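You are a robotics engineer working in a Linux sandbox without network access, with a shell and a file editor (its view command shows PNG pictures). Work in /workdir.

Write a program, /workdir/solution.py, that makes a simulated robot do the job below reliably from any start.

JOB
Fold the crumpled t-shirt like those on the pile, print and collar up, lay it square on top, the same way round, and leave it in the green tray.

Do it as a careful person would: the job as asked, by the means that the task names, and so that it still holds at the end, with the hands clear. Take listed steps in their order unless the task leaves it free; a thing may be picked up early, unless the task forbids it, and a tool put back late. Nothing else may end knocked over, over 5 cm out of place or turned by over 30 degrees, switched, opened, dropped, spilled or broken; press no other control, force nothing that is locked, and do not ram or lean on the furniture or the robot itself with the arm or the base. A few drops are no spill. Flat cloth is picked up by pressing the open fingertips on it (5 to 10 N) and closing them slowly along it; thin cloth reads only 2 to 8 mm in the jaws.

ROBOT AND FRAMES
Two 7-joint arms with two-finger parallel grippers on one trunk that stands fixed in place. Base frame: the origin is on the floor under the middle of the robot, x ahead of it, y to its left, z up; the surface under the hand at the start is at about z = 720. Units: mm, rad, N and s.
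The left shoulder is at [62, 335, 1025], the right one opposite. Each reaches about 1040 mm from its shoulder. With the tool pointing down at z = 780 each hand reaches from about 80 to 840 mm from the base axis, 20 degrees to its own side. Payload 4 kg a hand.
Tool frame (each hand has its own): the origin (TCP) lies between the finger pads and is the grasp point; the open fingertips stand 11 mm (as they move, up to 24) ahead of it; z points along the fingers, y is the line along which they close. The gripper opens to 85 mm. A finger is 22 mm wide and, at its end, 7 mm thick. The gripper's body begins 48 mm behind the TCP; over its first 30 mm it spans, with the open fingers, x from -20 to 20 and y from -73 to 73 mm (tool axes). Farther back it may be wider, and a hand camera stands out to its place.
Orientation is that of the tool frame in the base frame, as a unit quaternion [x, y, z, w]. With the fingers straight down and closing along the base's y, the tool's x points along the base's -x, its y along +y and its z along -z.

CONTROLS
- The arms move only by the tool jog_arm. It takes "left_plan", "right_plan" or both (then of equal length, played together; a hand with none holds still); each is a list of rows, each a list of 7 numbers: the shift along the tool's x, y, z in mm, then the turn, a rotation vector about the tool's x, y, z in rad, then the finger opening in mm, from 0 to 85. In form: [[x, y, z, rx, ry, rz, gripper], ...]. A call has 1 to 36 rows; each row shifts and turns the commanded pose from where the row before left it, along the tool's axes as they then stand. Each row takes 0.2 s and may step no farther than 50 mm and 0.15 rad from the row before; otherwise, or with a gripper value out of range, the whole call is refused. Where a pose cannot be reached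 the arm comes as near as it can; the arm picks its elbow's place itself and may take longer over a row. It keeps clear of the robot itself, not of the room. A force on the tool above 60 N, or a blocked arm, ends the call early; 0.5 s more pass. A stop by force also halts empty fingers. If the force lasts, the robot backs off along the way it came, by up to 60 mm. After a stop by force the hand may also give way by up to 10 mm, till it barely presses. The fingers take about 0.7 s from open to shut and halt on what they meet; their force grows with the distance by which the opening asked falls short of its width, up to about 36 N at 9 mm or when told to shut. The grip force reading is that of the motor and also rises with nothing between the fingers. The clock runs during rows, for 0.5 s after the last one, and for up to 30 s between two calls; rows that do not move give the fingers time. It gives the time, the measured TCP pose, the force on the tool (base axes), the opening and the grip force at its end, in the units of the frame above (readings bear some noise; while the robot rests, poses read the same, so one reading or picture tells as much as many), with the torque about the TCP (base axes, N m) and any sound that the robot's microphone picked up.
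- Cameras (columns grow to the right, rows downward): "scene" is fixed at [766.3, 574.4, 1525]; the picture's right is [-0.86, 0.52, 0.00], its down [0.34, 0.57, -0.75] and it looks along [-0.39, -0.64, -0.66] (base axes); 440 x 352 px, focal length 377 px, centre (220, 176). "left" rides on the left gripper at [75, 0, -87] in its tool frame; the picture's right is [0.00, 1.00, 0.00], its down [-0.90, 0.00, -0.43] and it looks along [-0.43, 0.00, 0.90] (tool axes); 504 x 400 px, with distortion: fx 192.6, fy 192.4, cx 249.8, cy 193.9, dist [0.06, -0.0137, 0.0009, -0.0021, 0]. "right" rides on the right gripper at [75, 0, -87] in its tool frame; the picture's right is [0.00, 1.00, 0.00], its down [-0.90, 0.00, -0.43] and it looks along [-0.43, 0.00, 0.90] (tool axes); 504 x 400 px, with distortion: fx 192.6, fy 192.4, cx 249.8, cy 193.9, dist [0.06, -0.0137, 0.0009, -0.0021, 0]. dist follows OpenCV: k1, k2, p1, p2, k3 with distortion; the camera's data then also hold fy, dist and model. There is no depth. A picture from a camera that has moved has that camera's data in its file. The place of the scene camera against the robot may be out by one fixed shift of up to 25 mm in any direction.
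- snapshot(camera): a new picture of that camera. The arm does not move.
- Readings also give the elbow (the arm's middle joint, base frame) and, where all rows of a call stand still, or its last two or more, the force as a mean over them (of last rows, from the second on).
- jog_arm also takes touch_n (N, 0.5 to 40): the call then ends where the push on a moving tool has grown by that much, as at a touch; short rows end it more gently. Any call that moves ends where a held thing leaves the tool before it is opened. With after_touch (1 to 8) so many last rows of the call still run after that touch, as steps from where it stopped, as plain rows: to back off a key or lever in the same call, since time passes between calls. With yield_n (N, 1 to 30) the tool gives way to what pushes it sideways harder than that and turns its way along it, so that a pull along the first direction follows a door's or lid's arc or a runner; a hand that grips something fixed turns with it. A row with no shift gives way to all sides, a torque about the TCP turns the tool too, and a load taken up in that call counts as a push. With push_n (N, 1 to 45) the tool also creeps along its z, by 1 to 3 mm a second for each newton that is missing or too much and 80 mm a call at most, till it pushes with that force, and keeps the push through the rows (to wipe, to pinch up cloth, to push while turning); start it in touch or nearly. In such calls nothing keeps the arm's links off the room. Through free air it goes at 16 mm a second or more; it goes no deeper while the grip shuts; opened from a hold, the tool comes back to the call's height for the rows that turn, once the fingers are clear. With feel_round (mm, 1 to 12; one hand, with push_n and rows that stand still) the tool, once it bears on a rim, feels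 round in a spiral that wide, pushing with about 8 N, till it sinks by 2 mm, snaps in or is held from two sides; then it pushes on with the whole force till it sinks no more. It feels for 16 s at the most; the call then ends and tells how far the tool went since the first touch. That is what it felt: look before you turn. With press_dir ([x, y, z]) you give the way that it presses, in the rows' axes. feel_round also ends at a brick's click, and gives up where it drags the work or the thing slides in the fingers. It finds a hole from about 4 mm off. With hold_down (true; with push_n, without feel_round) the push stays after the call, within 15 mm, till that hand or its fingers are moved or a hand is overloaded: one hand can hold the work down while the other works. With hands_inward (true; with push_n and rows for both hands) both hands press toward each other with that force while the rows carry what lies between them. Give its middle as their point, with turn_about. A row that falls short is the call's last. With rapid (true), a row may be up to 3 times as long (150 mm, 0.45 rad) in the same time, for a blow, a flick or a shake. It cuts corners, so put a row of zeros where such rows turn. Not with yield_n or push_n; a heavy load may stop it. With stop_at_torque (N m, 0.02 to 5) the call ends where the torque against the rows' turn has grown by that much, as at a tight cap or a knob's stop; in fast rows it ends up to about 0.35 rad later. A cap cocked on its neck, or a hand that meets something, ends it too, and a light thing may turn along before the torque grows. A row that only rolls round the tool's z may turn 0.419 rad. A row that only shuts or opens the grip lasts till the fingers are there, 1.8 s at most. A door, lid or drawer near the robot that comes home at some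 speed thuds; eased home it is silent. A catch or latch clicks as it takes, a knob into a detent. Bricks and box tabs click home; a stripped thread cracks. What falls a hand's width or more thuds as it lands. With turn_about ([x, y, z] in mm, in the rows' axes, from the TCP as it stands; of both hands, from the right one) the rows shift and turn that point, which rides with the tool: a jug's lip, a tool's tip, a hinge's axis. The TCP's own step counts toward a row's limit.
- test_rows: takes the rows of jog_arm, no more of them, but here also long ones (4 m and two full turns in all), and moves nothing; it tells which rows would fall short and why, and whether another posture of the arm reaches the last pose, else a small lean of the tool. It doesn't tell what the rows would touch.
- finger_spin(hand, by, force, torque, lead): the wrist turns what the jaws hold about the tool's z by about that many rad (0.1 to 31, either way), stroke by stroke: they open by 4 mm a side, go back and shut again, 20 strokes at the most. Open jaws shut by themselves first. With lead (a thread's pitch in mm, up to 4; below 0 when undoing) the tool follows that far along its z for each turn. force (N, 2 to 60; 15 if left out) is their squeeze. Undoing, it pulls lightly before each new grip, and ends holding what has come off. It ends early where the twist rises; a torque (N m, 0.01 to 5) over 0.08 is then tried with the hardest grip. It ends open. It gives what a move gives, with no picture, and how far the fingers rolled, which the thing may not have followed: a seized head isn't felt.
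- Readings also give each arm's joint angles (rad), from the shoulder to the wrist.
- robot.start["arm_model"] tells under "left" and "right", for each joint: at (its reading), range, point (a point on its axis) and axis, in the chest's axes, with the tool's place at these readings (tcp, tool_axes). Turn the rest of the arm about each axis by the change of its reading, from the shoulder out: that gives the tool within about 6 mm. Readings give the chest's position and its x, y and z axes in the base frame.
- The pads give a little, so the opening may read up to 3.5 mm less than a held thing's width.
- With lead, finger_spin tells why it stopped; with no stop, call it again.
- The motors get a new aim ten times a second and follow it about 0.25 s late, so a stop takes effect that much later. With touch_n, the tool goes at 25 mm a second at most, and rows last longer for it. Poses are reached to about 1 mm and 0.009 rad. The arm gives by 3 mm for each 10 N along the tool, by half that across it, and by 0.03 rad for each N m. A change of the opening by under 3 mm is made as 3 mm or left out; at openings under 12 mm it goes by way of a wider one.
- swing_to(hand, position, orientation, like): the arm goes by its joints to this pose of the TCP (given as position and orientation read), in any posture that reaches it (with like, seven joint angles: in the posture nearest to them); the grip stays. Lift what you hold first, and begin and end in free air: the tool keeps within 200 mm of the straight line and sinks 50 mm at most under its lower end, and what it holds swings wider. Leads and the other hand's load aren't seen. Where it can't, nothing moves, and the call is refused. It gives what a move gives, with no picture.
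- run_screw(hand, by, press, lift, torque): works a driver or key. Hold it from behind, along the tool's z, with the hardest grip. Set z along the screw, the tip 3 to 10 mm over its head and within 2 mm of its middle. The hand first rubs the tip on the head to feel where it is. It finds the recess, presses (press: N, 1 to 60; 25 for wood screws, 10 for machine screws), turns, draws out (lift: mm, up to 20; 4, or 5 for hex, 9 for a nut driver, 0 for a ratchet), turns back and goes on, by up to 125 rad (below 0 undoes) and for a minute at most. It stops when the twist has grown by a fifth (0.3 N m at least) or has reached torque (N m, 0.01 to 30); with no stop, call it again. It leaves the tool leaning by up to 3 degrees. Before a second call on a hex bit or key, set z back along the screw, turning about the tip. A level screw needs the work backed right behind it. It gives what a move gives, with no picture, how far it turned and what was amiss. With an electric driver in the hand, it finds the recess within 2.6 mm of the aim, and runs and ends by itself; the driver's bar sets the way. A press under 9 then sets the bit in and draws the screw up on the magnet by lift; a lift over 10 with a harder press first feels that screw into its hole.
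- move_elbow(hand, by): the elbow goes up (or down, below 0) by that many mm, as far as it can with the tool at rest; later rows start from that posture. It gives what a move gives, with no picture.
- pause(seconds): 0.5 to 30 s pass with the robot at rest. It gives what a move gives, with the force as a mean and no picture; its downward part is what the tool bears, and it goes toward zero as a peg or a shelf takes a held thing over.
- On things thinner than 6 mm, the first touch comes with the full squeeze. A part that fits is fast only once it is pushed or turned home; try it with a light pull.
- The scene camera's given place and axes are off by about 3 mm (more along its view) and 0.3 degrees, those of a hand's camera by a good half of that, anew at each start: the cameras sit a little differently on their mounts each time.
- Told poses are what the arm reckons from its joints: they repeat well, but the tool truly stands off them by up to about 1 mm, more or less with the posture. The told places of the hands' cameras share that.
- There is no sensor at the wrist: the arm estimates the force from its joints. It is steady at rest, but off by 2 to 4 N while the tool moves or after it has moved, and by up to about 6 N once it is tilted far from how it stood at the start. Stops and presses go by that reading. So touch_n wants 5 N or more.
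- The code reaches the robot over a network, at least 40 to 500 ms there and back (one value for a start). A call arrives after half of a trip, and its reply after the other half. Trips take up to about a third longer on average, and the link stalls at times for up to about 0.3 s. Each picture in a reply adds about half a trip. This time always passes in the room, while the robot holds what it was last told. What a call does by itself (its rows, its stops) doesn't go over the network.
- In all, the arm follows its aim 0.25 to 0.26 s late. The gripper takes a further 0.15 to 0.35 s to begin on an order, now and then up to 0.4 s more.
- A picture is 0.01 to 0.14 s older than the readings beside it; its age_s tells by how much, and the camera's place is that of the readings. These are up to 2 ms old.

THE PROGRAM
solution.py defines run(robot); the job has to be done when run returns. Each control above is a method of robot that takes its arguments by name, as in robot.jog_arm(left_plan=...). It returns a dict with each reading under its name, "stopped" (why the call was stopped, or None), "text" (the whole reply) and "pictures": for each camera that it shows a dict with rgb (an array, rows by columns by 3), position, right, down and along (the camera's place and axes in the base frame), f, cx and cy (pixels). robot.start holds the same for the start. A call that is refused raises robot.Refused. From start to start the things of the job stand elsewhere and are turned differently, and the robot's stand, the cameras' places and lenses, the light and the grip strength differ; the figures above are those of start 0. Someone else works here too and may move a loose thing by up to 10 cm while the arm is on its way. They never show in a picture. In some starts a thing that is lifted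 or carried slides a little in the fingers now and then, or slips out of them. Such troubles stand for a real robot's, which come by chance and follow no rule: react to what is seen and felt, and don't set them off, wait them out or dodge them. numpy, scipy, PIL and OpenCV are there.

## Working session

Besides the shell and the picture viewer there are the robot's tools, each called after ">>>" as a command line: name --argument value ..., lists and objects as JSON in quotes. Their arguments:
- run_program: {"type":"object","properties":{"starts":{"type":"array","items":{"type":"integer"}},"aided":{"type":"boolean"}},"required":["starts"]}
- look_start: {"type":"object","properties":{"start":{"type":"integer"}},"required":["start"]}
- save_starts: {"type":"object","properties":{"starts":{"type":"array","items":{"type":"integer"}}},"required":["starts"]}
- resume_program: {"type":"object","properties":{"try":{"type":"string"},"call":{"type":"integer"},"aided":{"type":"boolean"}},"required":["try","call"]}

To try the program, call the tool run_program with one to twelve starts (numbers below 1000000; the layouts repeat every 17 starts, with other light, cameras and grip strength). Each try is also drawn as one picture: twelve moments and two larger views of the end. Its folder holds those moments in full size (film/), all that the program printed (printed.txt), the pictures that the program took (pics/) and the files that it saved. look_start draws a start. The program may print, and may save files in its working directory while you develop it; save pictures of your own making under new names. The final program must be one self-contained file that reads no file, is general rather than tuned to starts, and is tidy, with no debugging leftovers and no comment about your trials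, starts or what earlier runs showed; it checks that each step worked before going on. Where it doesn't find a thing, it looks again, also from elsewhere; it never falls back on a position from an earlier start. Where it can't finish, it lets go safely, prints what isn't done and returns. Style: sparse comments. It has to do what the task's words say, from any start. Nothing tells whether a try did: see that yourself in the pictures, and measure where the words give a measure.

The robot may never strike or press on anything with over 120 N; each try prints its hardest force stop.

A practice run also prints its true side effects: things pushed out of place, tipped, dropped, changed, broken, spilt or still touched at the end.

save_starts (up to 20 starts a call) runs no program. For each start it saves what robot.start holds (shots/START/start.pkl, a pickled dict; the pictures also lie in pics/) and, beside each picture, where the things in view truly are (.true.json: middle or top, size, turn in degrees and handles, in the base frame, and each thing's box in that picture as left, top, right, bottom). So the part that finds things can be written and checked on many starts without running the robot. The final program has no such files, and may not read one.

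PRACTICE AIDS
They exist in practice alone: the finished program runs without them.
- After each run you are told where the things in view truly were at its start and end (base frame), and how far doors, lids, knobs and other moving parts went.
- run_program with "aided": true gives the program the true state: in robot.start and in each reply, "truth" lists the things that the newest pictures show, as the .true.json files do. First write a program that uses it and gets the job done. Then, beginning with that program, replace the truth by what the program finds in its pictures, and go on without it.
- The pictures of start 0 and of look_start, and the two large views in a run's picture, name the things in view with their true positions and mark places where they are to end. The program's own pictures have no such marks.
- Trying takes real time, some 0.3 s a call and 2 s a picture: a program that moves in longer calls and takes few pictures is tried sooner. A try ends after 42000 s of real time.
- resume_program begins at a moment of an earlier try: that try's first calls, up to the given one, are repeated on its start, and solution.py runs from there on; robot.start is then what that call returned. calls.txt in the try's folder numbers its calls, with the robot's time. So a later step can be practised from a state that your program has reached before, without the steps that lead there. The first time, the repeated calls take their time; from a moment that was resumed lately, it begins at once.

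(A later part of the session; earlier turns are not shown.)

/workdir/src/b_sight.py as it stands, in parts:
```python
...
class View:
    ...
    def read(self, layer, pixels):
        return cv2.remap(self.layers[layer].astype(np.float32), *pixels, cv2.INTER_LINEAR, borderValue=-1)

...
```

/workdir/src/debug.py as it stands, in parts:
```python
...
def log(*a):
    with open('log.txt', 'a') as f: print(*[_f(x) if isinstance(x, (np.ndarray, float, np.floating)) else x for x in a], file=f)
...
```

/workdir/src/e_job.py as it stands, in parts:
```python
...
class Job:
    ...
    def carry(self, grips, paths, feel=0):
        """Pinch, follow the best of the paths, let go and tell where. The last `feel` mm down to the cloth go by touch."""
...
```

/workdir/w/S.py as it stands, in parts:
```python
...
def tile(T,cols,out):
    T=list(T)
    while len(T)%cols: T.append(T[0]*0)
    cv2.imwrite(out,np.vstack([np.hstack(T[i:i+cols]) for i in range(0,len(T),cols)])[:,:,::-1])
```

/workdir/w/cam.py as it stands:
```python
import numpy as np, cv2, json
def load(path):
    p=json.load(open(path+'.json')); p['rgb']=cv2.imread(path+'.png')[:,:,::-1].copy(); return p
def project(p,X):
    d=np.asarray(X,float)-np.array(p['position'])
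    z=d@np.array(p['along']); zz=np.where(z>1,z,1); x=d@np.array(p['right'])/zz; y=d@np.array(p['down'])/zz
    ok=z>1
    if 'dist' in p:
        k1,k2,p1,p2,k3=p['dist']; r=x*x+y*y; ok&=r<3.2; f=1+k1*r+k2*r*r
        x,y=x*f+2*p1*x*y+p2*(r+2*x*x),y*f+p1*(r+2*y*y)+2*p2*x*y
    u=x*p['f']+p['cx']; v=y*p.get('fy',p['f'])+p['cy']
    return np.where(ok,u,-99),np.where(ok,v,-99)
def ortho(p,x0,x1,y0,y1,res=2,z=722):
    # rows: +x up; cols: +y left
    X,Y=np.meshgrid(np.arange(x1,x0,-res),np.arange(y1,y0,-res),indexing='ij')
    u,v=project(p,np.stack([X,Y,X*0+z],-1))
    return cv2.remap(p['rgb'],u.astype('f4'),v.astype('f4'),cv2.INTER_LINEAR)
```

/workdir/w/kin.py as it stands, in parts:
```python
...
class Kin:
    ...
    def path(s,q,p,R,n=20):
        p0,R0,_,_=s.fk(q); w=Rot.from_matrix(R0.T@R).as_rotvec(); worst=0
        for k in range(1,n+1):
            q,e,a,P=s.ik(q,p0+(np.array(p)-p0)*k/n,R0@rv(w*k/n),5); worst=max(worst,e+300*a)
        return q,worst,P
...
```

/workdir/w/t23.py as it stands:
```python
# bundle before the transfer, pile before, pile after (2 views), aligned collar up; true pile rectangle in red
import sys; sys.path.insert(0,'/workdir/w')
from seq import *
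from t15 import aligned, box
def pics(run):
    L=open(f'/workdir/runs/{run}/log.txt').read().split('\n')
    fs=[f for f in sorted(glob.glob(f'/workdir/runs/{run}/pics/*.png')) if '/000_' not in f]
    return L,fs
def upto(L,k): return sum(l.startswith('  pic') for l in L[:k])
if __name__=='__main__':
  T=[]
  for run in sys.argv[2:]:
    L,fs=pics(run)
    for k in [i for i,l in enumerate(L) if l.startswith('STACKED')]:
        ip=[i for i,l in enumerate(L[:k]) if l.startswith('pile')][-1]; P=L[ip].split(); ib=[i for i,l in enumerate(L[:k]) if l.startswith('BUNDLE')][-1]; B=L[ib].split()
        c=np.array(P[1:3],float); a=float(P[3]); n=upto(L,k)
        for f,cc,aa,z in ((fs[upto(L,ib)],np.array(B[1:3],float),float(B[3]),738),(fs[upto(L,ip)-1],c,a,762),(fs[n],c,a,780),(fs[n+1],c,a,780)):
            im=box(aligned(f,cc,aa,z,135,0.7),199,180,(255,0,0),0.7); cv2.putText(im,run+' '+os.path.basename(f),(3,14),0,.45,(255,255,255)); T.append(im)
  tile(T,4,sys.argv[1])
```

```bash
cd /workdir; cat > w/t25.py <<'EOF'
# table of side folds: grip places in shirt coordinates, slant, take-up, error at hem and at sleeve
import sys,glob,numpy as np
def heading(a): return np.array([np.cos(a),np.sin(a)])
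rows=[]
for run in sorted(glob.glob('runs/01[1-9]_*')+glob.glob('runs/02*')):
    L=open(run+'/log.txt').read().split('\n'); n=0
    for i,l in enumerate(L):
        if l.startswith('SHIRT'):
            S=l.split(); c=np.array(S[2:4],float); a=float(S[4]); F=np.array([heading(a),heading(a+np.pi/2)]); n=0
        if l.startswith('carry'): carry=l
        if l.startswith('pinched'): pin=l
        if l.startswith('taken'): T=l.split(); tk=np.array(T[1:3],float); lines=np.array(T[4:6],float) if len(T)>4 else None
        if l.startswith('FOLDED'):
            side=(1,-1)[n]; n+=1
            v=np.array(carry.split(']')[1].split()[1:],float).reshape(2,7)
            loc=(v[:,:2]-c)@F.T; o=np.argsort(loc[:,0]); v=v[o]; loc=loc[o]*[1,side]
            sl=[(heading(p[3])@F.T*[1,side]) for p in v]
            s=np.array(l[7:].split('|')[n-1].split(),float)
            if lines is None: continue
            slant=[np.arctan(x[1]/x[0]) for x in sl]
            rows.append([side,*loc[1],slant[1],tk[1],lines[1],*loc[0],slant[0],tk[0],lines[0],*s])
            print(run[5:],'%2d'%side,'sleeve(%3.0f,%3.0f) sl%5.2f lean%.2f tk%3.0f L%3.0f'%(*loc[1],slant[1],np.hypot(*v[1,4:6]),tk[1],lines[1]),'hem(%4.0f,%3.0f) sl%5.2f tk%3.0f L%3.0f'%(*loc[0],slant[0],tk[0],lines[0]),'err',' '.join('%3.0f'%x for x in s-np.interp(np.linspace(-170,150,9),[-170,86],lines)),pin[8:18])
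np.save('w/folds.npy',np.array(rows))
EOF
python3 w/t25.py; grep -h -A1 '^taken' runs/011_start86/log.txt | head; grep -n -A22 'def fold_side' old/v4/e_job.py 2>/dev/null || ls old old/*
```

```text
011_start100  1 sleeve( 87,165) sl 0.00 lean0.00 tk 16 L 86 hem(-169,125) sl 0.36 tk 23 L 86 err  18  21  20  18  16  19  20  23  18 2.80 2.80 
011_start100  1 sleeve( 83,162) sl 0.00 lean0.00 tk 16 L 86 hem(-166,120) sl 0.35 tk 23 L 86 err  14  16  18  20  19  18  16  18  17 2.40 2.80 
011_start100 -1 sleeve( 81,193) sl-0.00 lean0.00 tk 16 L 80 hem(-171,126) sl 0.00 tk  4 L 81 err   0   1   1   1   2   2   3   5  -2 3.20 2.80 
011_start100  1 sleeve( 83,193) sl 0.00 lean0.00 tk 16 L 84 hem(-170,123) sl-0.00 tk  4 L 84 err  14  13  13  13  13  13  14  14  15 1.20 2.40 
011_start100 -1 sleeve( 69,134) sl-0.00 lean0.00 tk 16 L 78 hem(-170,126) sl 0.00 tk  4 L 79 err   7   7   7   8  12   9   9  11   7 2.40 3.20 
011_start100  1 sleeve( 72,180) sl 0.00 lean0.00 tk 16 L 84 hem(-171,134) sl 0.36 tk 23 L 84 err   3   5   8  11  13  14  13  11  12 2.40 2.40 
011_start100 -1 sleeve( 89,194) sl-0.00 lean0.00 tk 16 L 79 hem(-170,126) sl-0.01 tk  4 L 82 err   3   5   6   5   7   6   6   7   6 4.00 24
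011_start101  1 sleeve( 74,161) sl 0.00 lean0.00 tk 16 L 88 hem(-169,129) sl-0.00 tk  4 L 88 err   2   1   2   1   2   1   3   2   2 2.70 3.60 
011_start101 -1 sleeve( 80,166) sl-0.00 lean0.00 tk 16 L 86 hem(-168,121) sl 0.00 tk  4 L 87 err  -3  -3   0   0   1  -3  -3  -2  -4 2.70 2.70 
011_start101  1 sleeve( 86,152) sl 0.00 lean0.00 tk 16 L 88 hem(-171,129) sl-0.00 tk  4 L 88 err   3   3   6  10  12  10  14  13  13 2.40 2.70 
011_start101 -1 sleeve( 91,193) sl-0.00 lean0.00 tk 16 L 82 hem(-172,123) sl 0.00 tk  4 L 86 err   3   4   3   3   2   0  -0   4  -1 3.30 3.30 
011_start101  1 sleeve( 73,172) sl 0.00 lean0.00 tk 16 L 86 hem(-168,130) sl-0.00 tk  4 L 86 err   1   1   1   2   4   4   4   5   4 2.40 3.60 
011_start101 -1 sleeve( 92,192) sl-0.00 lean0.00 tk 16 L 84 hem(-171,120) sl 0.00 tk  4 L 85 err  -5  -4  -2  -4  -4  -6  -8  -7  -7 2.40 2.70 
011_start101  1 sleeve( 81,140) sl 0.00 lean0.00 tk 16 L 86 hem(-168,122) sl-0.00 tk  4 L 86 err   6   6   7   9   9  10  12  13  12 2.40 3.60 
011_start101 -1 sleeve( 75,156) sl-0.00 lean0.00 tk 16 L 81 hem(-171,119) sl 0.00 tk  4 L 83 err  -4  -5  -2  -0   0  -0  -2   0   1 3.30 3.60 
011_start86  1 sleeve( 92,169) sl 0.00 lean0.00 tk 16 L 85 hem(-168,124) sl-0.00 tk  4 L 85 err   4   5   6   7   8   8   9   6   5 2.30 3.10 
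011_start86 -1 sleeve( 75,167) sl-0.00 lean0.00 tk 16 L 82 hem(-172,121) sl 0.00 tk  4 L 83 err   5   3   4   4   4   3   3   8   9 2.70 5.20 
011_start87  1 sleeve( 81,172) sl 0.00 lean0.00 tk 16 L 87 hem(-170,121) sl-0.00 tk  4 L 87 err   8  14  16  16  17  19  17  16   9 2.40 3.50 
011_start87  1 sleeve( 79,158) sl 0.00 lean0.00 tk 16 L 87 hem(-171,126) sl-0.00 tk  4 L 87 err   6  12  17  18  20  18  17  18  14 2.40 3.10 
011_start87 -1 sleeve( 92,137) sl-0.00 lean0.00 tk 16 L 80 hem(-169,125) sl 0.00 tk  4 L 83 err   2   3   3   2   3  -3  -2   2   3 2.40 3.80 
011_start87  1 sleeve( 90,163) sl 0.00 lean0.00 tk 16 L 85 hem(-169,122) sl-0.00 tk  4 L 85 err  -3   5   6   7   7   7   7  10  10 2.40 3.50 
011_start87 -1 sleeve( 84,130) sl-0.00 lean0.00 tk 16 L 82 hem(-169,124) sl 0.00 tk  4 L 85 err   7   6   7   7   7   4   6   6   6 2.40 3.50 
011_start88  1 sleeve( 97,151) sl 0.00 lean0.00 tk 16 L 87 hem(-168,122) sl 0.00 tk  4 L 87 err  -1   0   1   4   4   3   2   1  -2 2.90 5.50 
011_start88 -1 sleeve( 93,191) sl-0.00 lean0.00 tk 16 L 87 hem(-168,123) sl-0.00 tk  4 L 87 err   1   4   3   2   2   2   2   3   5 2.40 2.00 
011_start88  1 sleeve( 81,165) sl 0.00 lean0.00 tk 16 L 87 hem(-170,125) sl 0.00 tk  4 L 87 err   1   3   6   7   6   6   5   4   5 2.40 3.30 
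011_start88 -1 sleeve( 96,161) sl-0.00 lean0.00 tk 16 L 85 hem(-172,125) sl-0.00 tk  4 L 86 err   9  12  12  11  11  10  11  14  11 2.90 6.80
011_start89  1 sleeve( 92,197) sl 0.00 lean0.00 tk 16 L 86 hem(-168,128) sl-0.00 tk  4 L 86 err   4   3   4   3   1   2   1   1   1 2.70 2.70 
011_start89 -1 sleeve( 81,153) sl-0.00 lean0.00 tk 16 L 86 hem(-168,121) sl 0.00 tk  4 L 85 err  -1  -2   1   1   0  -1  -1   2   3 2.30 4.40 
011_start89  1 sleeve( 94,140) sl 0.00 lean0.00 tk 16 L 87 hem(-168,126) sl-0.00 tk  4 L 87 err   6   7   7   7   6   6   1   5   6 2.30 3.60 
011_start89 -1 sleeve( 96,151) sl-0.00 lean0.00 tk 16 L 86 hem(-172,123) sl 0.00 tk  4 L 85 err  -1  -0   2   1  -1  -3  -3  -3  -4 2.30 3.10 
011_start90  1 sleeve( 83,168) sl 0.00 lean0.00 tk 16 L 86 hem(-169,122) sl-0.00 tk  4 L 86 err   6   4   4   4   5   5   4   3  -1 2.60 3.20 
011_start90 -1 sleeve( 73,171) sl-0.00 lean0.00 tk 16 L 86 hem(-170,122) sl 0.00 tk  4 L 85 err   5   7   5   7   5   2   2   4   6 2.60 3.80 
011_start90  1 sleeve( 86,174) sl 0.00 lean0.00 tk 16 L 86 hem(-170,119) sl-0.00 tk  4 L 86 err   2   0   4   4   2   2   2   2   4 2.90 3.80 
011_start90 -1 sleeve( 77,142) sl-0.00 lean0.00 tk 16 L 85 hem(-170,126) sl 0.00 tk  4 L 86 err   3   3   2   1  -0  -3  -3  -3   0 2.60 4.50 
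011_start90  1 sleeve( 86,172) sl 0.00 lean0.00 tk 16 L 87 hem(-159,116) sl-0.00 tk  4 L 87 err   7   9   8   4   3   2  -1   0  -1 2.60 3.80 
011_start90 -1 sleeve( 79,140) sl-0.00 lean0.00 tk 16 L 87 hem(-168,129) sl 0.00 tk  4 L 83 err   8   6   7   5   6   6   6   8   7 2.90 3.80 
011_start92  1 sleeve( 89,145) sl-0.35 lean0.39 tk 35 L 84 hem(-163,122) sl-0.00 tk  4 L 84 err  -6  -1   1   1   1   1   2   3   0 3.10 5.90 
011_start92 -1 sleeve( 72,170) sl-0.00 lean0.00 tk 16 L 83 hem(-163,120) sl 0.00 tk  4 L 85 err   2   1   6   6   4   4   2  -1   4 2.50 3.70 
011_start92  1 sleeve( 67,162) sl-0.35 lean0.39 tk 35 L 83 hem(-172,120) sl-0.00 tk  4 L 83 err   5   9   9  10  11  12  13  13  13 2.50 2.80 
011_start92 -1 sleeve( 86,189) sl-0.00 lean0.00 tk 16 L 78 hem(-172,123) sl 0.00 tk  4 L 80 err   1   3   4   3   3   3   5   4   5 2.50 3.10 
011_start92  1 sleeve(111,140) sl-0.35 lean0.39 tk 35 L 82 hem(-166,126) sl-0.00 tk  4 L 82 err   2   3   6   9  10  11  10   8   6 2.50 4.30 
011_start92 -1 sleeve( 70,160) sl-0.00 lean0.00 tk 16 L 79 hem(-169,124) sl 0.00 tk  4 L 82 err  -4  -5  -3  -4  -3  -4  -3  -3   1 2.50 3.70 
011_start94  1 sleeve( 76,171) sl-0.35 lean0.21 tk 35 L 85 hem(-168,127) sl-0.00 tk  4 L 85 err  10  14  16  19  18  18  19  20  20 2.40 2.40 
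011_start94 -1 sleeve( 91,182) sl-0.00 lean0.00 tk 16 L 78 hem(-171,125) sl 0.00 tk  4 L 81 err  -5  -6  -5  -2  -0   1   2   3   1 3.20 2.80 
011_start94  1 sleeve( 81,172) sl-0.35 lean0.21 tk 35 L 85 hem(-170,127) sl-0.00 tk  4 L 85 err   7   7   6   8   8   8   9   9   9 2.40 2.80 
011_start94 -1 sleeve( 95,187) sl-0.00 lean0.00 tk 16 L 81 hem(-170,127) sl 0.00 tk  4 L 82 err  -6  -4  -3  -1  -0  -0   1   1   1 3.20 3.20 
011_start97  1 sleeve( 75,166) sl 0.00 lean0.00 tk 16 L 88 hem(-169,128) sl-0.00 tk  4 L 88 err   1   0   0   3   2   2   1   2   1 2.40 3.30 
011_start97 -1 sleeve( 76,176) sl-0.00 lean0.00 tk 16 L 88 hem(-165,119) sl 0.00 tk  4 L 88 err   1   2   3   3   4   3   1   2   0 2.90 3.50 
011_start97  1 sleeve( 98,150) sl 0.00 lean0.00 tk 16 L 84 hem(-167,126) sl-0.00 tk  4 L 84 err   0   0   1   2   3   3   2   2   1 2.40 3.50 
011_start97 -1 sleeve( 91,197) sl-0.00 lean0.00 tk 16 L 84 hem(-168,120) sl 0.00 tk  4 L 84 err   2   1   2   2   3   1   1   3   5 2.40 2.40 
011_start97  1 sleeve( 81,190) sl 0.00 lean0.00 tk 16 L 84 hem(-171,127) sl-0.00 tk  4 L 84 err   1   3   5   7   7   7   7   9   9 2.40 3.30 
011_start97 -1 sleeve( 92,195) sl-0.00 lean0.00 tk 16 L 80 hem(-170,120) sl 0.00 tk  4 L 83 err   2   4   9   7   8   6   7   8   9 2.40 2.40 
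011_start98  1 sleeve( 87,163) sl-0.70 lean0.33 tk 51 L 86 hem(-170,126) sl 0.35 tk 23 L 86 err  13  14  11   8   6   5   5   7   2 2.90 4.90 
011_start98 -1 sleeve( 68,161) sl-0.00 lean0.00 tk 16 L 84 hem(-166,117) sl 0.00 tk  4 L 81 err   7   7   5   6   3   1  -2   0  -1 2.00 3.50 
011_start98  1 sleeve( 94,159) sl-0.70 lean0.35 tk 51 L 86 hem(-171,124) sl 0.35 tk 23 L 86 err  -7   0   5   7   8   8   8   9  -1 3.20 4.10 
011_start98 -1 sleeve(102,144) sl-0.00 lean0.00 tk 16 L 84 hem(-175,119) sl 0.00 tk  4 L 88 err   3   2   0   1  -0  -3  -5  -4  -5 2.30 4.10 
011_start99  1 sleeve( 96,162) sl 0.00 lean0.00 tk 16 L 87 hem(-167,127) sl-0.00 tk  4 L 87 err   4   5   5   5   4   2   1   0   0 2.00 3.30 
011_start99 -1 sleeve( 80,155) sl-0.00 lean0.00 tk 16 L 87 hem(-164,121) sl 0.00 tk  4 L 85 err  -2  -2  -1   0   1  -1  -1   0  -2 2.40 4.00 
012_start102  1 sleeve( 90,198) sl 0.00 lean0.00 tk  6 L 82 hem(-169,125) sl-0.00 tk -2 L 82 err   4   5   5   5   5   6   4   3   2 2.80 2.40 
012_start102 -1 sleeve( 69,165) sl-0.00 lean0.00 tk  6 L 81 hem(-172,122) sl 0.00 tk -2 L 80 err   3  -0  -0  -0  -2  -2  -3  -2   5 2.80 4.40 
012_start103  1 sleeve( 86,167) sl 0.00 lean0.00 tk  6 L 83 hem(-171,123) sl-0.00 tk -2 L 83 err   2   1   0   0  -1  -3  -3  -1  -1 2.40 3.30 
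012_start103 -1 sleeve( 78,161) sl-0.00 lean0.00 tk  6 L 84 hem(-172,120) sl 0.00 tk -2 L 82 err  -1   3   2   0  -4  -8  -7  -5  -6 2.70 4.50 
012_start105  1 sleeve( 60,171) sl-0.35 lean0.00 tk 25 L 86 hem(-168,129) sl 0.00 tk -2 L 86 err  -9  -5  -5  -4  -4  -6  -6  -4  -8 2.40 4.10 
012_start105 -1 sleeve(106,145) sl 0.00 lean0.00 tk  6 L 89 hem(-170,125) sl-0.00 tk -2 L 89 err   4   4   4   5   5   5   1   1  -3 2.40 3.20 
012_start106  1 sleeve( 92,197) sl 0.00 lean0.00 tk  6 L 84 hem(-171,128) sl-0.00 tk -2 L 84 err   5   5   5   6   7   7   5   5   5 3.50 4.40
012_start106 -1 sleeve( 82,160) sl-0.00 lean0.00 tk  6 L 81 hem(-168,126) sl 0.00 tk -2 L 81 err  -8  -6  -5  -5  -4  -4  -4  -2  -2 2.60 4.80 
012_start107  1 sleeve( 84,159) sl 0.00 lean0.00 tk  6 L 84 hem(-167,125) sl-0.00 tk -2 L 84 err  -1  -3  -4  -5  -5  -5  -5  -4  -5 2.30 2.80 
012_start107 -1 sleeve( 75,171) sl-0.00 lean0.00 tk  6 L 86 hem(-174,122) sl 0.00 tk -2 L 85 err   4   4   2   2   2   1   0   1  -2 2.30 3.20 
012_start109  1 sleeve( 69,155) sl-0.70 lean0.33 tk 41 L 83 hem(-170,123) sl-0.00 tk -2 L 83 err  -3  -3  -2  -2  -5  -8 -11 -13 -14 2.80 4.70 
012_start109 -1 sleeve( 81,171) sl-0.00 lean0.00 tk  6 L 89 hem(-168,122) sl 0.00 tk -2 L 84 err   0   1   1   2  -0  -4  -6  -4  -4 2.50 4.00 
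012_start110  1 sleeve( 87,188) sl 0.00 lean0.00 tk  6 L 84 hem(-169,118) sl-0.00 tk -2 L 84 err   6   7   8   9   9   8   9  10   9 2.10 2.90 
012_start110 -1 sleeve( 97,151) sl-0.00 lean0.00 tk  6 L 78 hem(-166,123) sl 0.00 tk -2 L 80 err -16 -13 -11 -10 -11 -11 -11 -11 -11 2.90 3.60 
012_start111  1 sleeve( 72,147) sl 0.00 lean0.15 tk  6 L 82 hem(-169,128) sl 0.01 tk -2 L 82 err   4  13  16  17  18  18  18  17  15 1.50 2.70 
012_start111 -1 sleeve( 90,192) sl-0.00 lean0.00 tk  6 L 73 hem(-171,123) sl-0.01 tk -2 L 78 err  -2  -2  -2  -4  -5  -4  -3  -2  -3 2.40 2.00 
012_start113  1 sleeve( 93,194) sl 0.00 lean0.00 tk  6 L 85 hem(-170,130) sl-0.00 tk -2 L 85 err  -7  -5  -4  -3  -4  -4  -4  -1   1 2.40 3.60 
012_start113 -1 sleeve( 75,168) sl-0.00 lean0.00 tk  6 L 85 hem(-172,125) sl 0.00 tk -2 L 88 err   0   0   1   2   1   0   3   5   3 2.80 2.40 
012_start115  1 sleeve( 84,194) sl-0.70 lean0.48 tk 41 L 84 hem(-170,131) sl 0.35 tk 17 L 84 err   6   3  -1  -4  -3  -6 -12 -13 -20 2.40 2.40 
012_start115 -1 sleeve( 77,150) sl-0.00 lean0.00 tk  6 L 92 hem(-170,125) sl 0.00 tk -2 L 81 err  -5  -3  -1  -0  -2  -4  -4  -4  -4 2.40 3.10 
012_start117  1 sleeve( 79,145) sl 0.00 lean0.00 tk  6 L 83 hem(-171,129) sl 0.35 tk 17 L 83 err   0   7  11  11  10   9  17  18  18 2.00 1.70 
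012_start117 -1 sleeve( 70,155) sl-0.00 lean0.00 tk  6 L 73 hem(-168,122) sl 0.00 tk -2 L 81 err   1   1   0  -0  -1  -1  -0   0  -1 2.00 3.60 
012_start117  1 sleeve( 89,150) sl 0.00 lean0.00 tk  6 L 83 hem(-169,126) sl 0.35 tk 17 L 83 err  -8   8  17  18  16  20  21  20  15 2.80 2.50 
012_start117 -1 sleeve( 82,165) sl-0.00 lean0.00 tk  6 L 73 hem(-168,124) sl 0.00 tk -2 L 83 err  -6  -4  -2  -1  -4  -2  -3  -1  -5 2.00 3.90 
012_start118  1 sleeve( 87,148) sl 0.00 lean0.00 tk  6 L 86 hem(-171,124) sl-0.00 tk -2 L 86 err  -6  -6  -6  -7  -7  -8  -8  -7  -9 2.40 4.10 
012_start118 -1 sleeve( 82,182) sl-0.00 lean0.00 tk  6 L 90 hem(-169,119) sl 0.00 tk -2 L 88 err  -3  -0  -1   0  -1  -2  -4  -3  -3 2.40 2.70 
taken 4.00 16 lines 85 85
carry ['left', 'right'] -0.04 591 199 720 1.60 0.00 0.00 0.00 644 -60 720 -1.54 0.00 0.00 0.00
--
taken 4.00 16 lines 83 82
carry ['left', 'right'] 0.04 346 195 720 1.60 0.00 0.00 0.00 307 -53 720 -1.54 0.00 0.00 0.00
old:
v1
v2
v3
v4
v5

old/v1:
a_base.py
b_sight.py
c_shirt.py
d_plan.py
debug.py
e_job.py

old/v2:
a_base.py
b_sight.py
c_shirt.py
d_plan.py
debug.py
e_job.py

old/v3:
solution.py
src

old/v4:
solution.py
src

old/v5:
solution.py
src
```

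```bash
cd /workdir; python3 w/t21.py runs/012_*; grep -h '  truth' runs/012_start102/log.txt | tail -1; python3 w/t23.py w/a.png 012_start102 012_start105 012_start115 012_start118; ls runs/012_start102 runs/012_start102/film
```

```text
tart102 table ( -88, -80) (  86, -81) (  85,  91) ( -88,  88) | pile ( -97, -87) (  89, -80) (  87,  83) ( -97,  83) z 778 766 766 782 | neck (  69,   8) top 800.0 | -6.07 3.96 182 173 -4.55 5.76 0.03 | mypile (   0,  -3)
tart103 table ( -85, -83) (  90, -83) (  80,  84) ( -89,  81) | pile ( -84, -91) (  96, -88) (  80,  86) ( -92,  69) z 770 765 776 779 | neck (  85,   1) top 801.0 | 1.21 -6.16 181 170 7.58 -4.51 0.08 | mypile (  -2,  -5)
tart105 table ( -96, -88) (  97, -84) (  88,  90) ( -96,  90) | pile ( -93, -91) (  97, -88) (  89,  95) (-101,  87) z 777 756 764 788 | neck (  67,  -1) top 798.0 | -2.39 2.93 187 184 -12 10 -0.02 | mypile (  -2,   1)
tart106 table ( -87, -76) (  83, -81) (  80,  83) ( -93,  86) | pile ( -93, -78) (  80, -90) (  75,  91) ( -97,  82) z 792 763 782 782 | neck (  85,  -1) top 795.0 | -3.79 6.40 184 176 7.22 5.34 -0.02 | mypile (   0,  -3)
tart107 table ( -90, -85) (  86, -88) (  84,  84) ( -94,  86) | pile ( -92, -87) (  90, -86) (  87,  87) ( -97,  86) z 774 766 767 784 | neck (  76,  12) top 799.0 | -4.48 6.50 181 171 -0.89 1.84 0.03 | mypile (   0,   0)
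tart109 table ( -89, -85) (  84, -84) (  85,  81) ( -85,  87) | pile ( -92, -88) (  86, -87) (  75,  86) ( -93,  78) z 780 766 791 781 | neck (  86,  -5) top 803.0 | -3.38 2.61 180 172 5.07 -2.81 0.04 | mypile (   2,  -0)
tart113 table ( -92, -83) (  91, -80) (  90,  89) ( -85,  90) | pile ( -97, -86) (  91, -85) (  84,  92) ( -97,  85) z 783 774 762 787 | neck (  75,   3) top 797.0 | -5.54 6.64 185 191 -5.44 -2.12 0.01 | mypile (  -1,  -1)
tart115 table ( -92, -87) (  80, -86) (  88,  83) ( -91,  82) | pile (-101, -96) (  76,-112) (  78,  72) ( -98,  73) z 775 754 777 784 | neck (  85, -36) top 798.0 | -8.16 -16 182 184 3.43 -18 -0.01 | mypile (  -1,  -5)
tart118 table ( -93, -89) (  86, -89) (  84,  87) ( -88,  90) | pile ( -91, -92) (  94, -86) (  89,  85) ( -95,  79) z 781 776 778 774 | neck (  80,  -3) top 807.0 | -1.94 7.26 181 189 3.22 -3.69 0.02 | mypile (  -1,   0)
  truth centre=659 -466 778 corners=653 -332 766 530 -437 766 647 -579 782 778 -470 778 top_z=800 own_corners=574 -404 775 616 -372 774 637 -477 789 656 -507 774 lies_open=0.29 neck=598 -404 771
runs/012_start102:
calls.txt
film
film.png
log.txt
pics
printed.txt
solution.py

runs/012_start102/film:
00_0s.png
01_19s.png
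02_41s.png
03_60s.png
04_81s.png
05_97s.png
06_120s.png
07_144s.png
08_182s.png
09_204s.png
10_230s.png
11_256s.png
```

View /workdir/w/a.png

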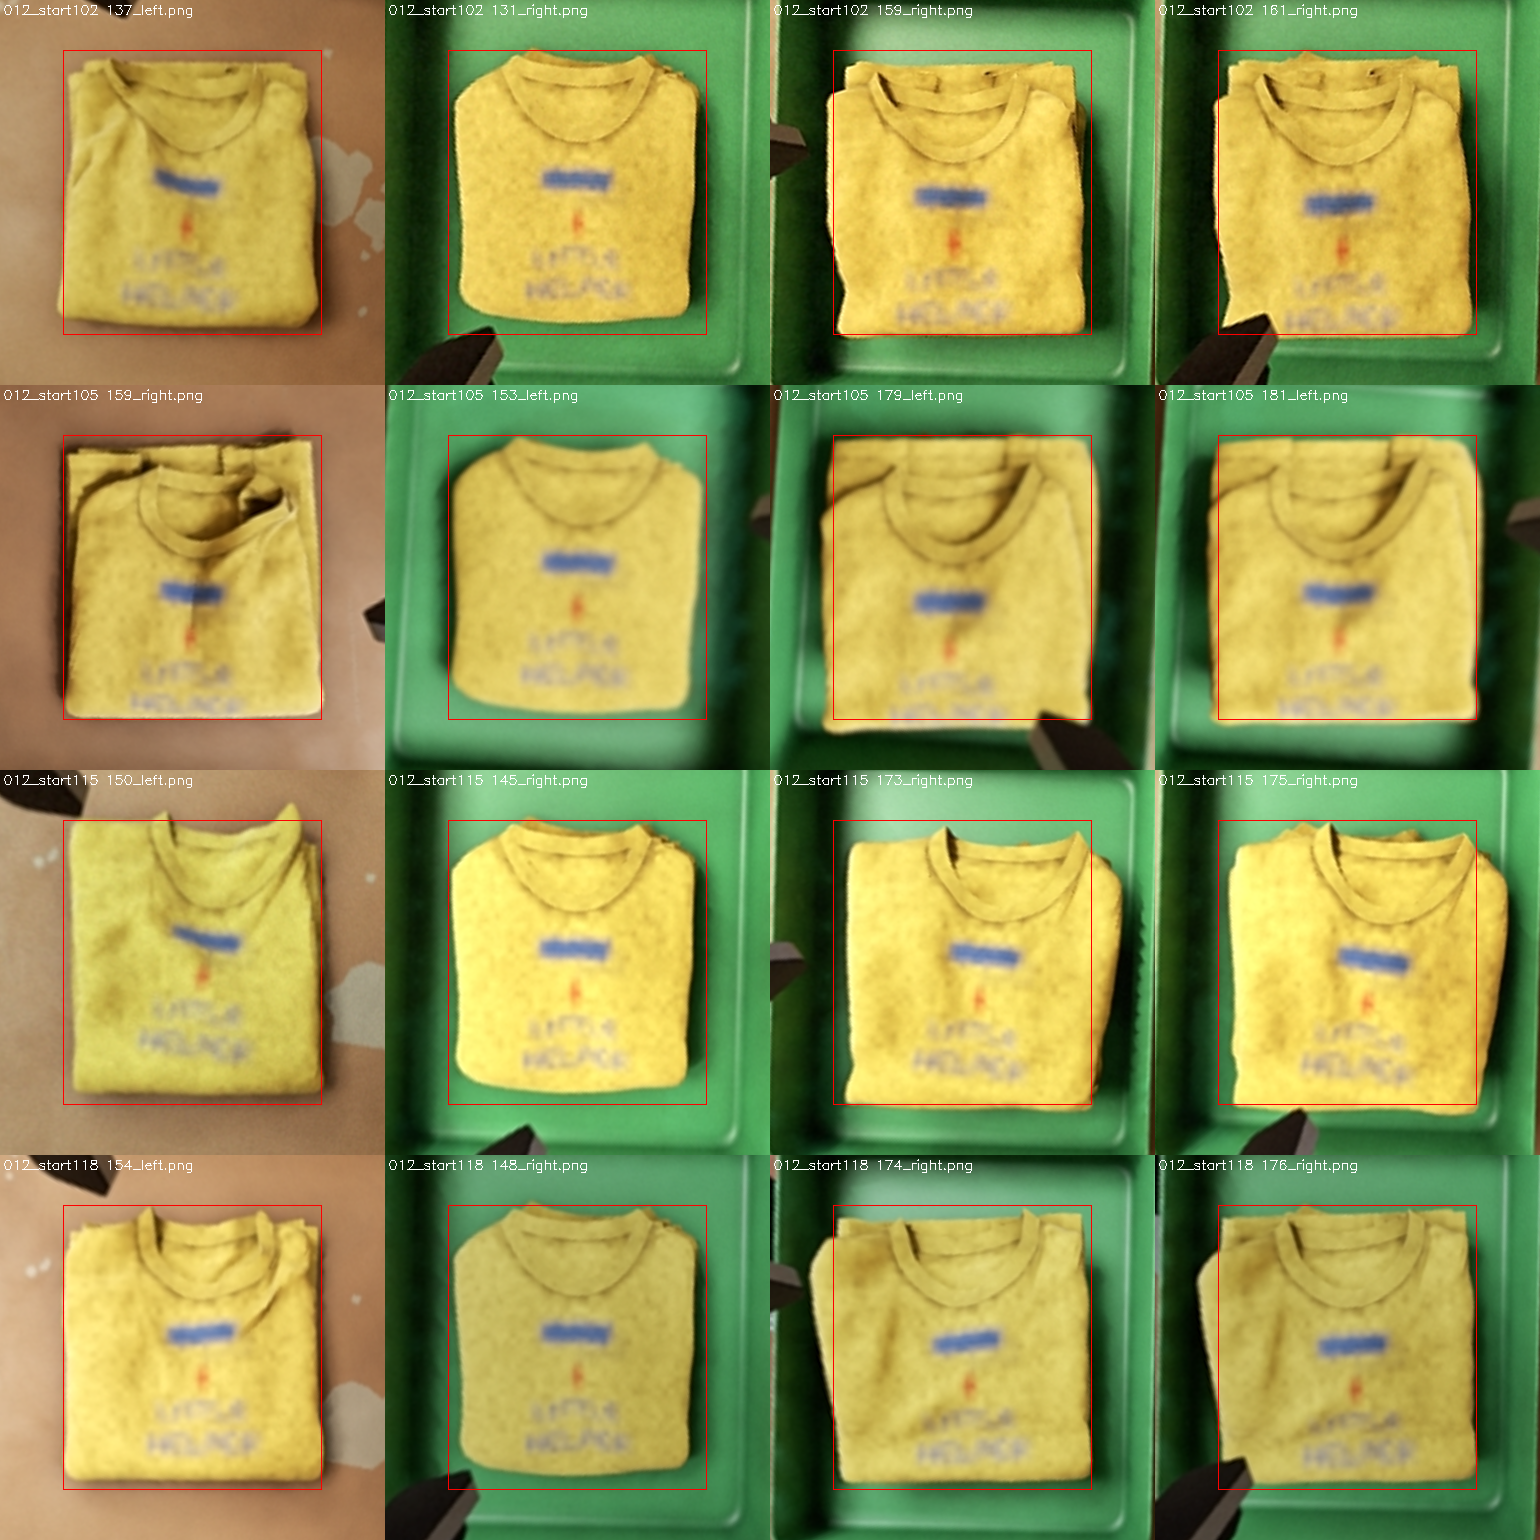

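```bash
cd /workdir; python3 w/t23.py w/a.png 012_start103 012_start106 012_start107 012_start109 012_start113; cat w/seq.py | head -50; cat w/t15.py | head -30
```

```text
# seq.py out cols scale run... : ortho maps of every two-hand look on the cloth
import sys; sys.path.insert(0,'/workdir/w')
from S import *
import re
def looks(run):
    fs=sorted(glob.glob(f'/workdir/runs/{run}/pics/*.png')); out=[]
    for a,b in zip(fs,fs[1:]):
        if a.endswith('left.png') and b.endswith('right.png') and int(os.path.basename(b)[:3])==int(os.path.basename(a)[:3])+1 and int(os.path.basename(a)[:3])>5: out.append((a[:-4],b[:-4]))
    return out
def stage(run):
    for l in open(f'/workdir/runs/{run}/log.txt'):
        if l.startswith('stage'): return np.array([float(x) for x in l.split()[3:5]])
if __name__=='__main__':
    out,cols,scale=sys.argv[1],int(sys.argv[2]),float(sys.argv[3]); T=[]
    for run in sys.argv[4:]:
        sel=None
        if ':' in run: run,sel=run.split(':'); sel=[int(x) for x in sel.split(',')]
        c=stage(run); L=looks(run)
        for k,(a,b) in enumerate(L):
            if sel is not None and k not in sel and k-len(L) not in sel: continue
            m=rgbmap(load(a),724).astype(float); n=rgbmap(load(b),724).astype(float)
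            w=np.clip(0.5+(GRID[...,1]-c[1])/60,0,1)[...,None]
            T.append(crop((m*w+n*(1-w)).astype('u1'),c,270,270,scale,f'{run[4:]} #{k}'))
    tile(T,cols,out)
# zoomed pile before / after views, aligned with the pile (collar up)
import sys; sys.path.insert(0,'/workdir/w')
from seq import *
def aligned(f,c,ang,z,half=135,res=0.6):
    p=load(f[:-4]); v=View(p); n=int(2*half/res); s=(np.arange(n)-n/2+.5)*res
    u=heading(ang); pts=np.array(c,float)-s[:,None,None]*u-s[None,:,None]*left_of(u)
    im=cv2.remap(np.asarray(p['rgb']),*v.pixels(pts,z),cv2.INTER_CUBIC)
    return im
def box(im,l,w,col,res=0.6):
    n=im.shape[0]/2; cv2.rectangle(im,(int(n-w/2/res),int(n-l/2/res)),(int(n+w/2/res),int(n+l/2/res)),col,1); return im
if __name__=='__main__':
  T=[]
  for run in sys.argv[2:]:
    L=open(f'/workdir/runs/{run}/log.txt').read().split('\n')
    k=[i for i,l in enumerate(L) if l.startswith('STACKED')][0]
    P=[l.split() for l in L[:k] if l.startswith('pile')][-1]
    fs=sorted(glob.glob(f'/workdir/runs/{run}/pics/*.png'))
    sc=[i for i,f in enumerate(fs) if f.endswith('scene.png')][-2]
    c=np.array(P[1:3],float); a=float(P[3])
    for f,z in ((fs[sc-5],764),(fs[sc+1],788),(fs[sc+2],788)):
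        im=box(aligned(f,c,a,z),186,172,(255,0,0)); cv2.putText(im,run+' '+os.path.basename(f),(3,14),0,.45,(255,255,255)); T.append(im)
  tile(T,3,sys.argv[1])
```

View /workdir/w/a.png

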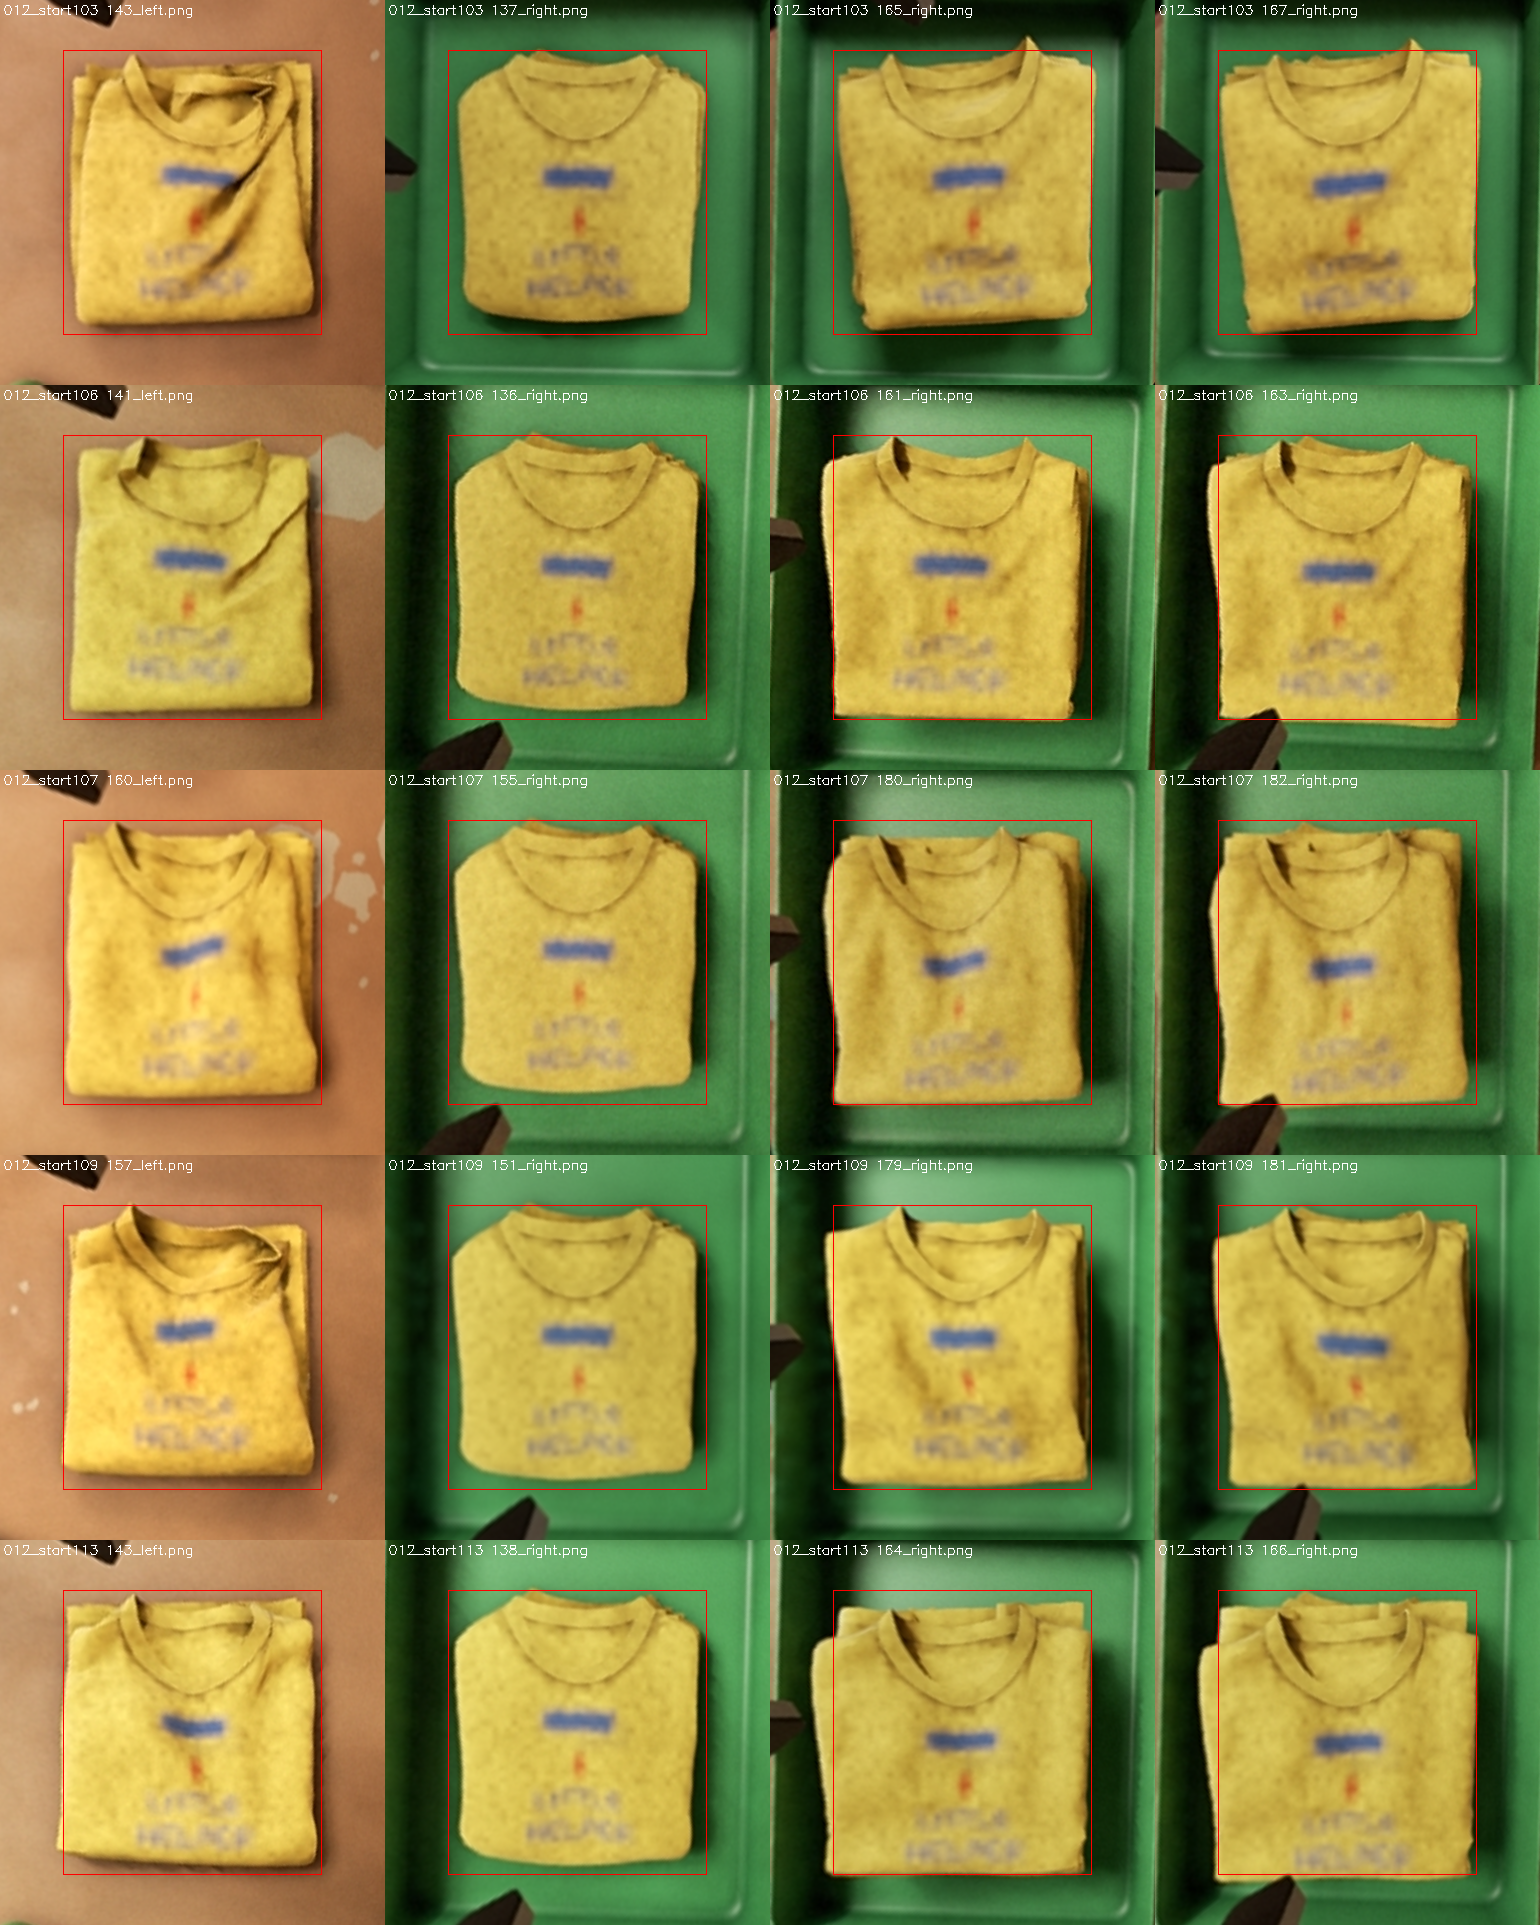

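```bash
cd /workdir; cat w/S.py; python3 - <<'EOF'
import sys; sys.path.insert(0,'/workdir/w')
from t23 import *
T=[]
for run in ('012_start102','012_start106','012_start113'):
    L,fs=pics(run); k=[i for i,l in enumerate(L) if l.startswith('STACKED')][0]; n=upto(L,k)
    for f in fs[n-5:n]:
        if not f.endswith('scene.png'):
            im=np.asarray(load(f[:-4])['rgb']).copy(); cv2.putText(im,os.path.basename(f),(3,14),0,.45,(255,255,255))
            for x in range(0,504,50): cv2.line(im,(x,390),(x,400),(255,0,0))
            for y in range(0,400,50): cv2.line(im,(0,y),(10,y),(255,0,0))
            T.append(im)
tile(T,2,'w/a.png')
EOF
```

```text
import glob,sys,os
sys.path.insert(0,'/workdir/w')
for f in sorted(glob.glob('/workdir/src/[a-z]_*.py'))+['/workdir/src/debug.py']: exec(compile(open(f).read(),f,'exec'))
from cam import load,ortho
def log(*a): print(*[_f(x) if isinstance(x, (np.ndarray, float, np.floating)) else x for x in a])
def rgbmap(p,z): return ortho(p,ORIGIN[0]-CELL,ORIGIN[0]+CELL*(GRID.shape[0]-1),ORIGIN[1]-CELL,ORIGIN[1]+CELL*(GRID.shape[1]-1),CELL,z)[::-1,::-1].copy()
def draw(im,pts,col,closed=True):
    if pts is not None: cv2.polylines(im,[np.round((np.asarray(pts)-ORIGIN)/CELL*16).astype('i4')[:,::-1]],closed,col,1,cv2.LINE_AA,4)
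def dot(im,p,col,r=3): cv2.circle(im,tuple(int(v) for v in np.round((np.asarray(p)[:2]-ORIGIN)/CELL)[::-1]),r,col,1)
def crop(im,c,hx,hy,scale=1,label=''):
    i,j=np.round((np.asarray(c)-ORIGIN)/CELL).astype(int)+400; P=np.pad(im,((400,400),(400,400),(0,0))); a,b=int(hx/CELL),int(hy/CELL)
    o=cv2.resize(P[i-a:i+a,j-b:j+b][::-1,::-1],None,fx=scale,fy=scale,interpolation=cv2.INTER_CUBIC if scale>1 else cv2.INTER_AREA)
    for k,l in enumerate(label.split('\n')): cv2.putText(o,l,(3,13+13*k),0,.42,(255,255,255))
    return o
def tile(T,cols,out):
    T=list(T)
    while len(T)%cols: T.append(T[0]*0)
    cv2.imwrite(out,np.vstack([np.hstack(T[i:i+cols]) for i in range(0,len(T),cols)])[:,:,::-1])
```

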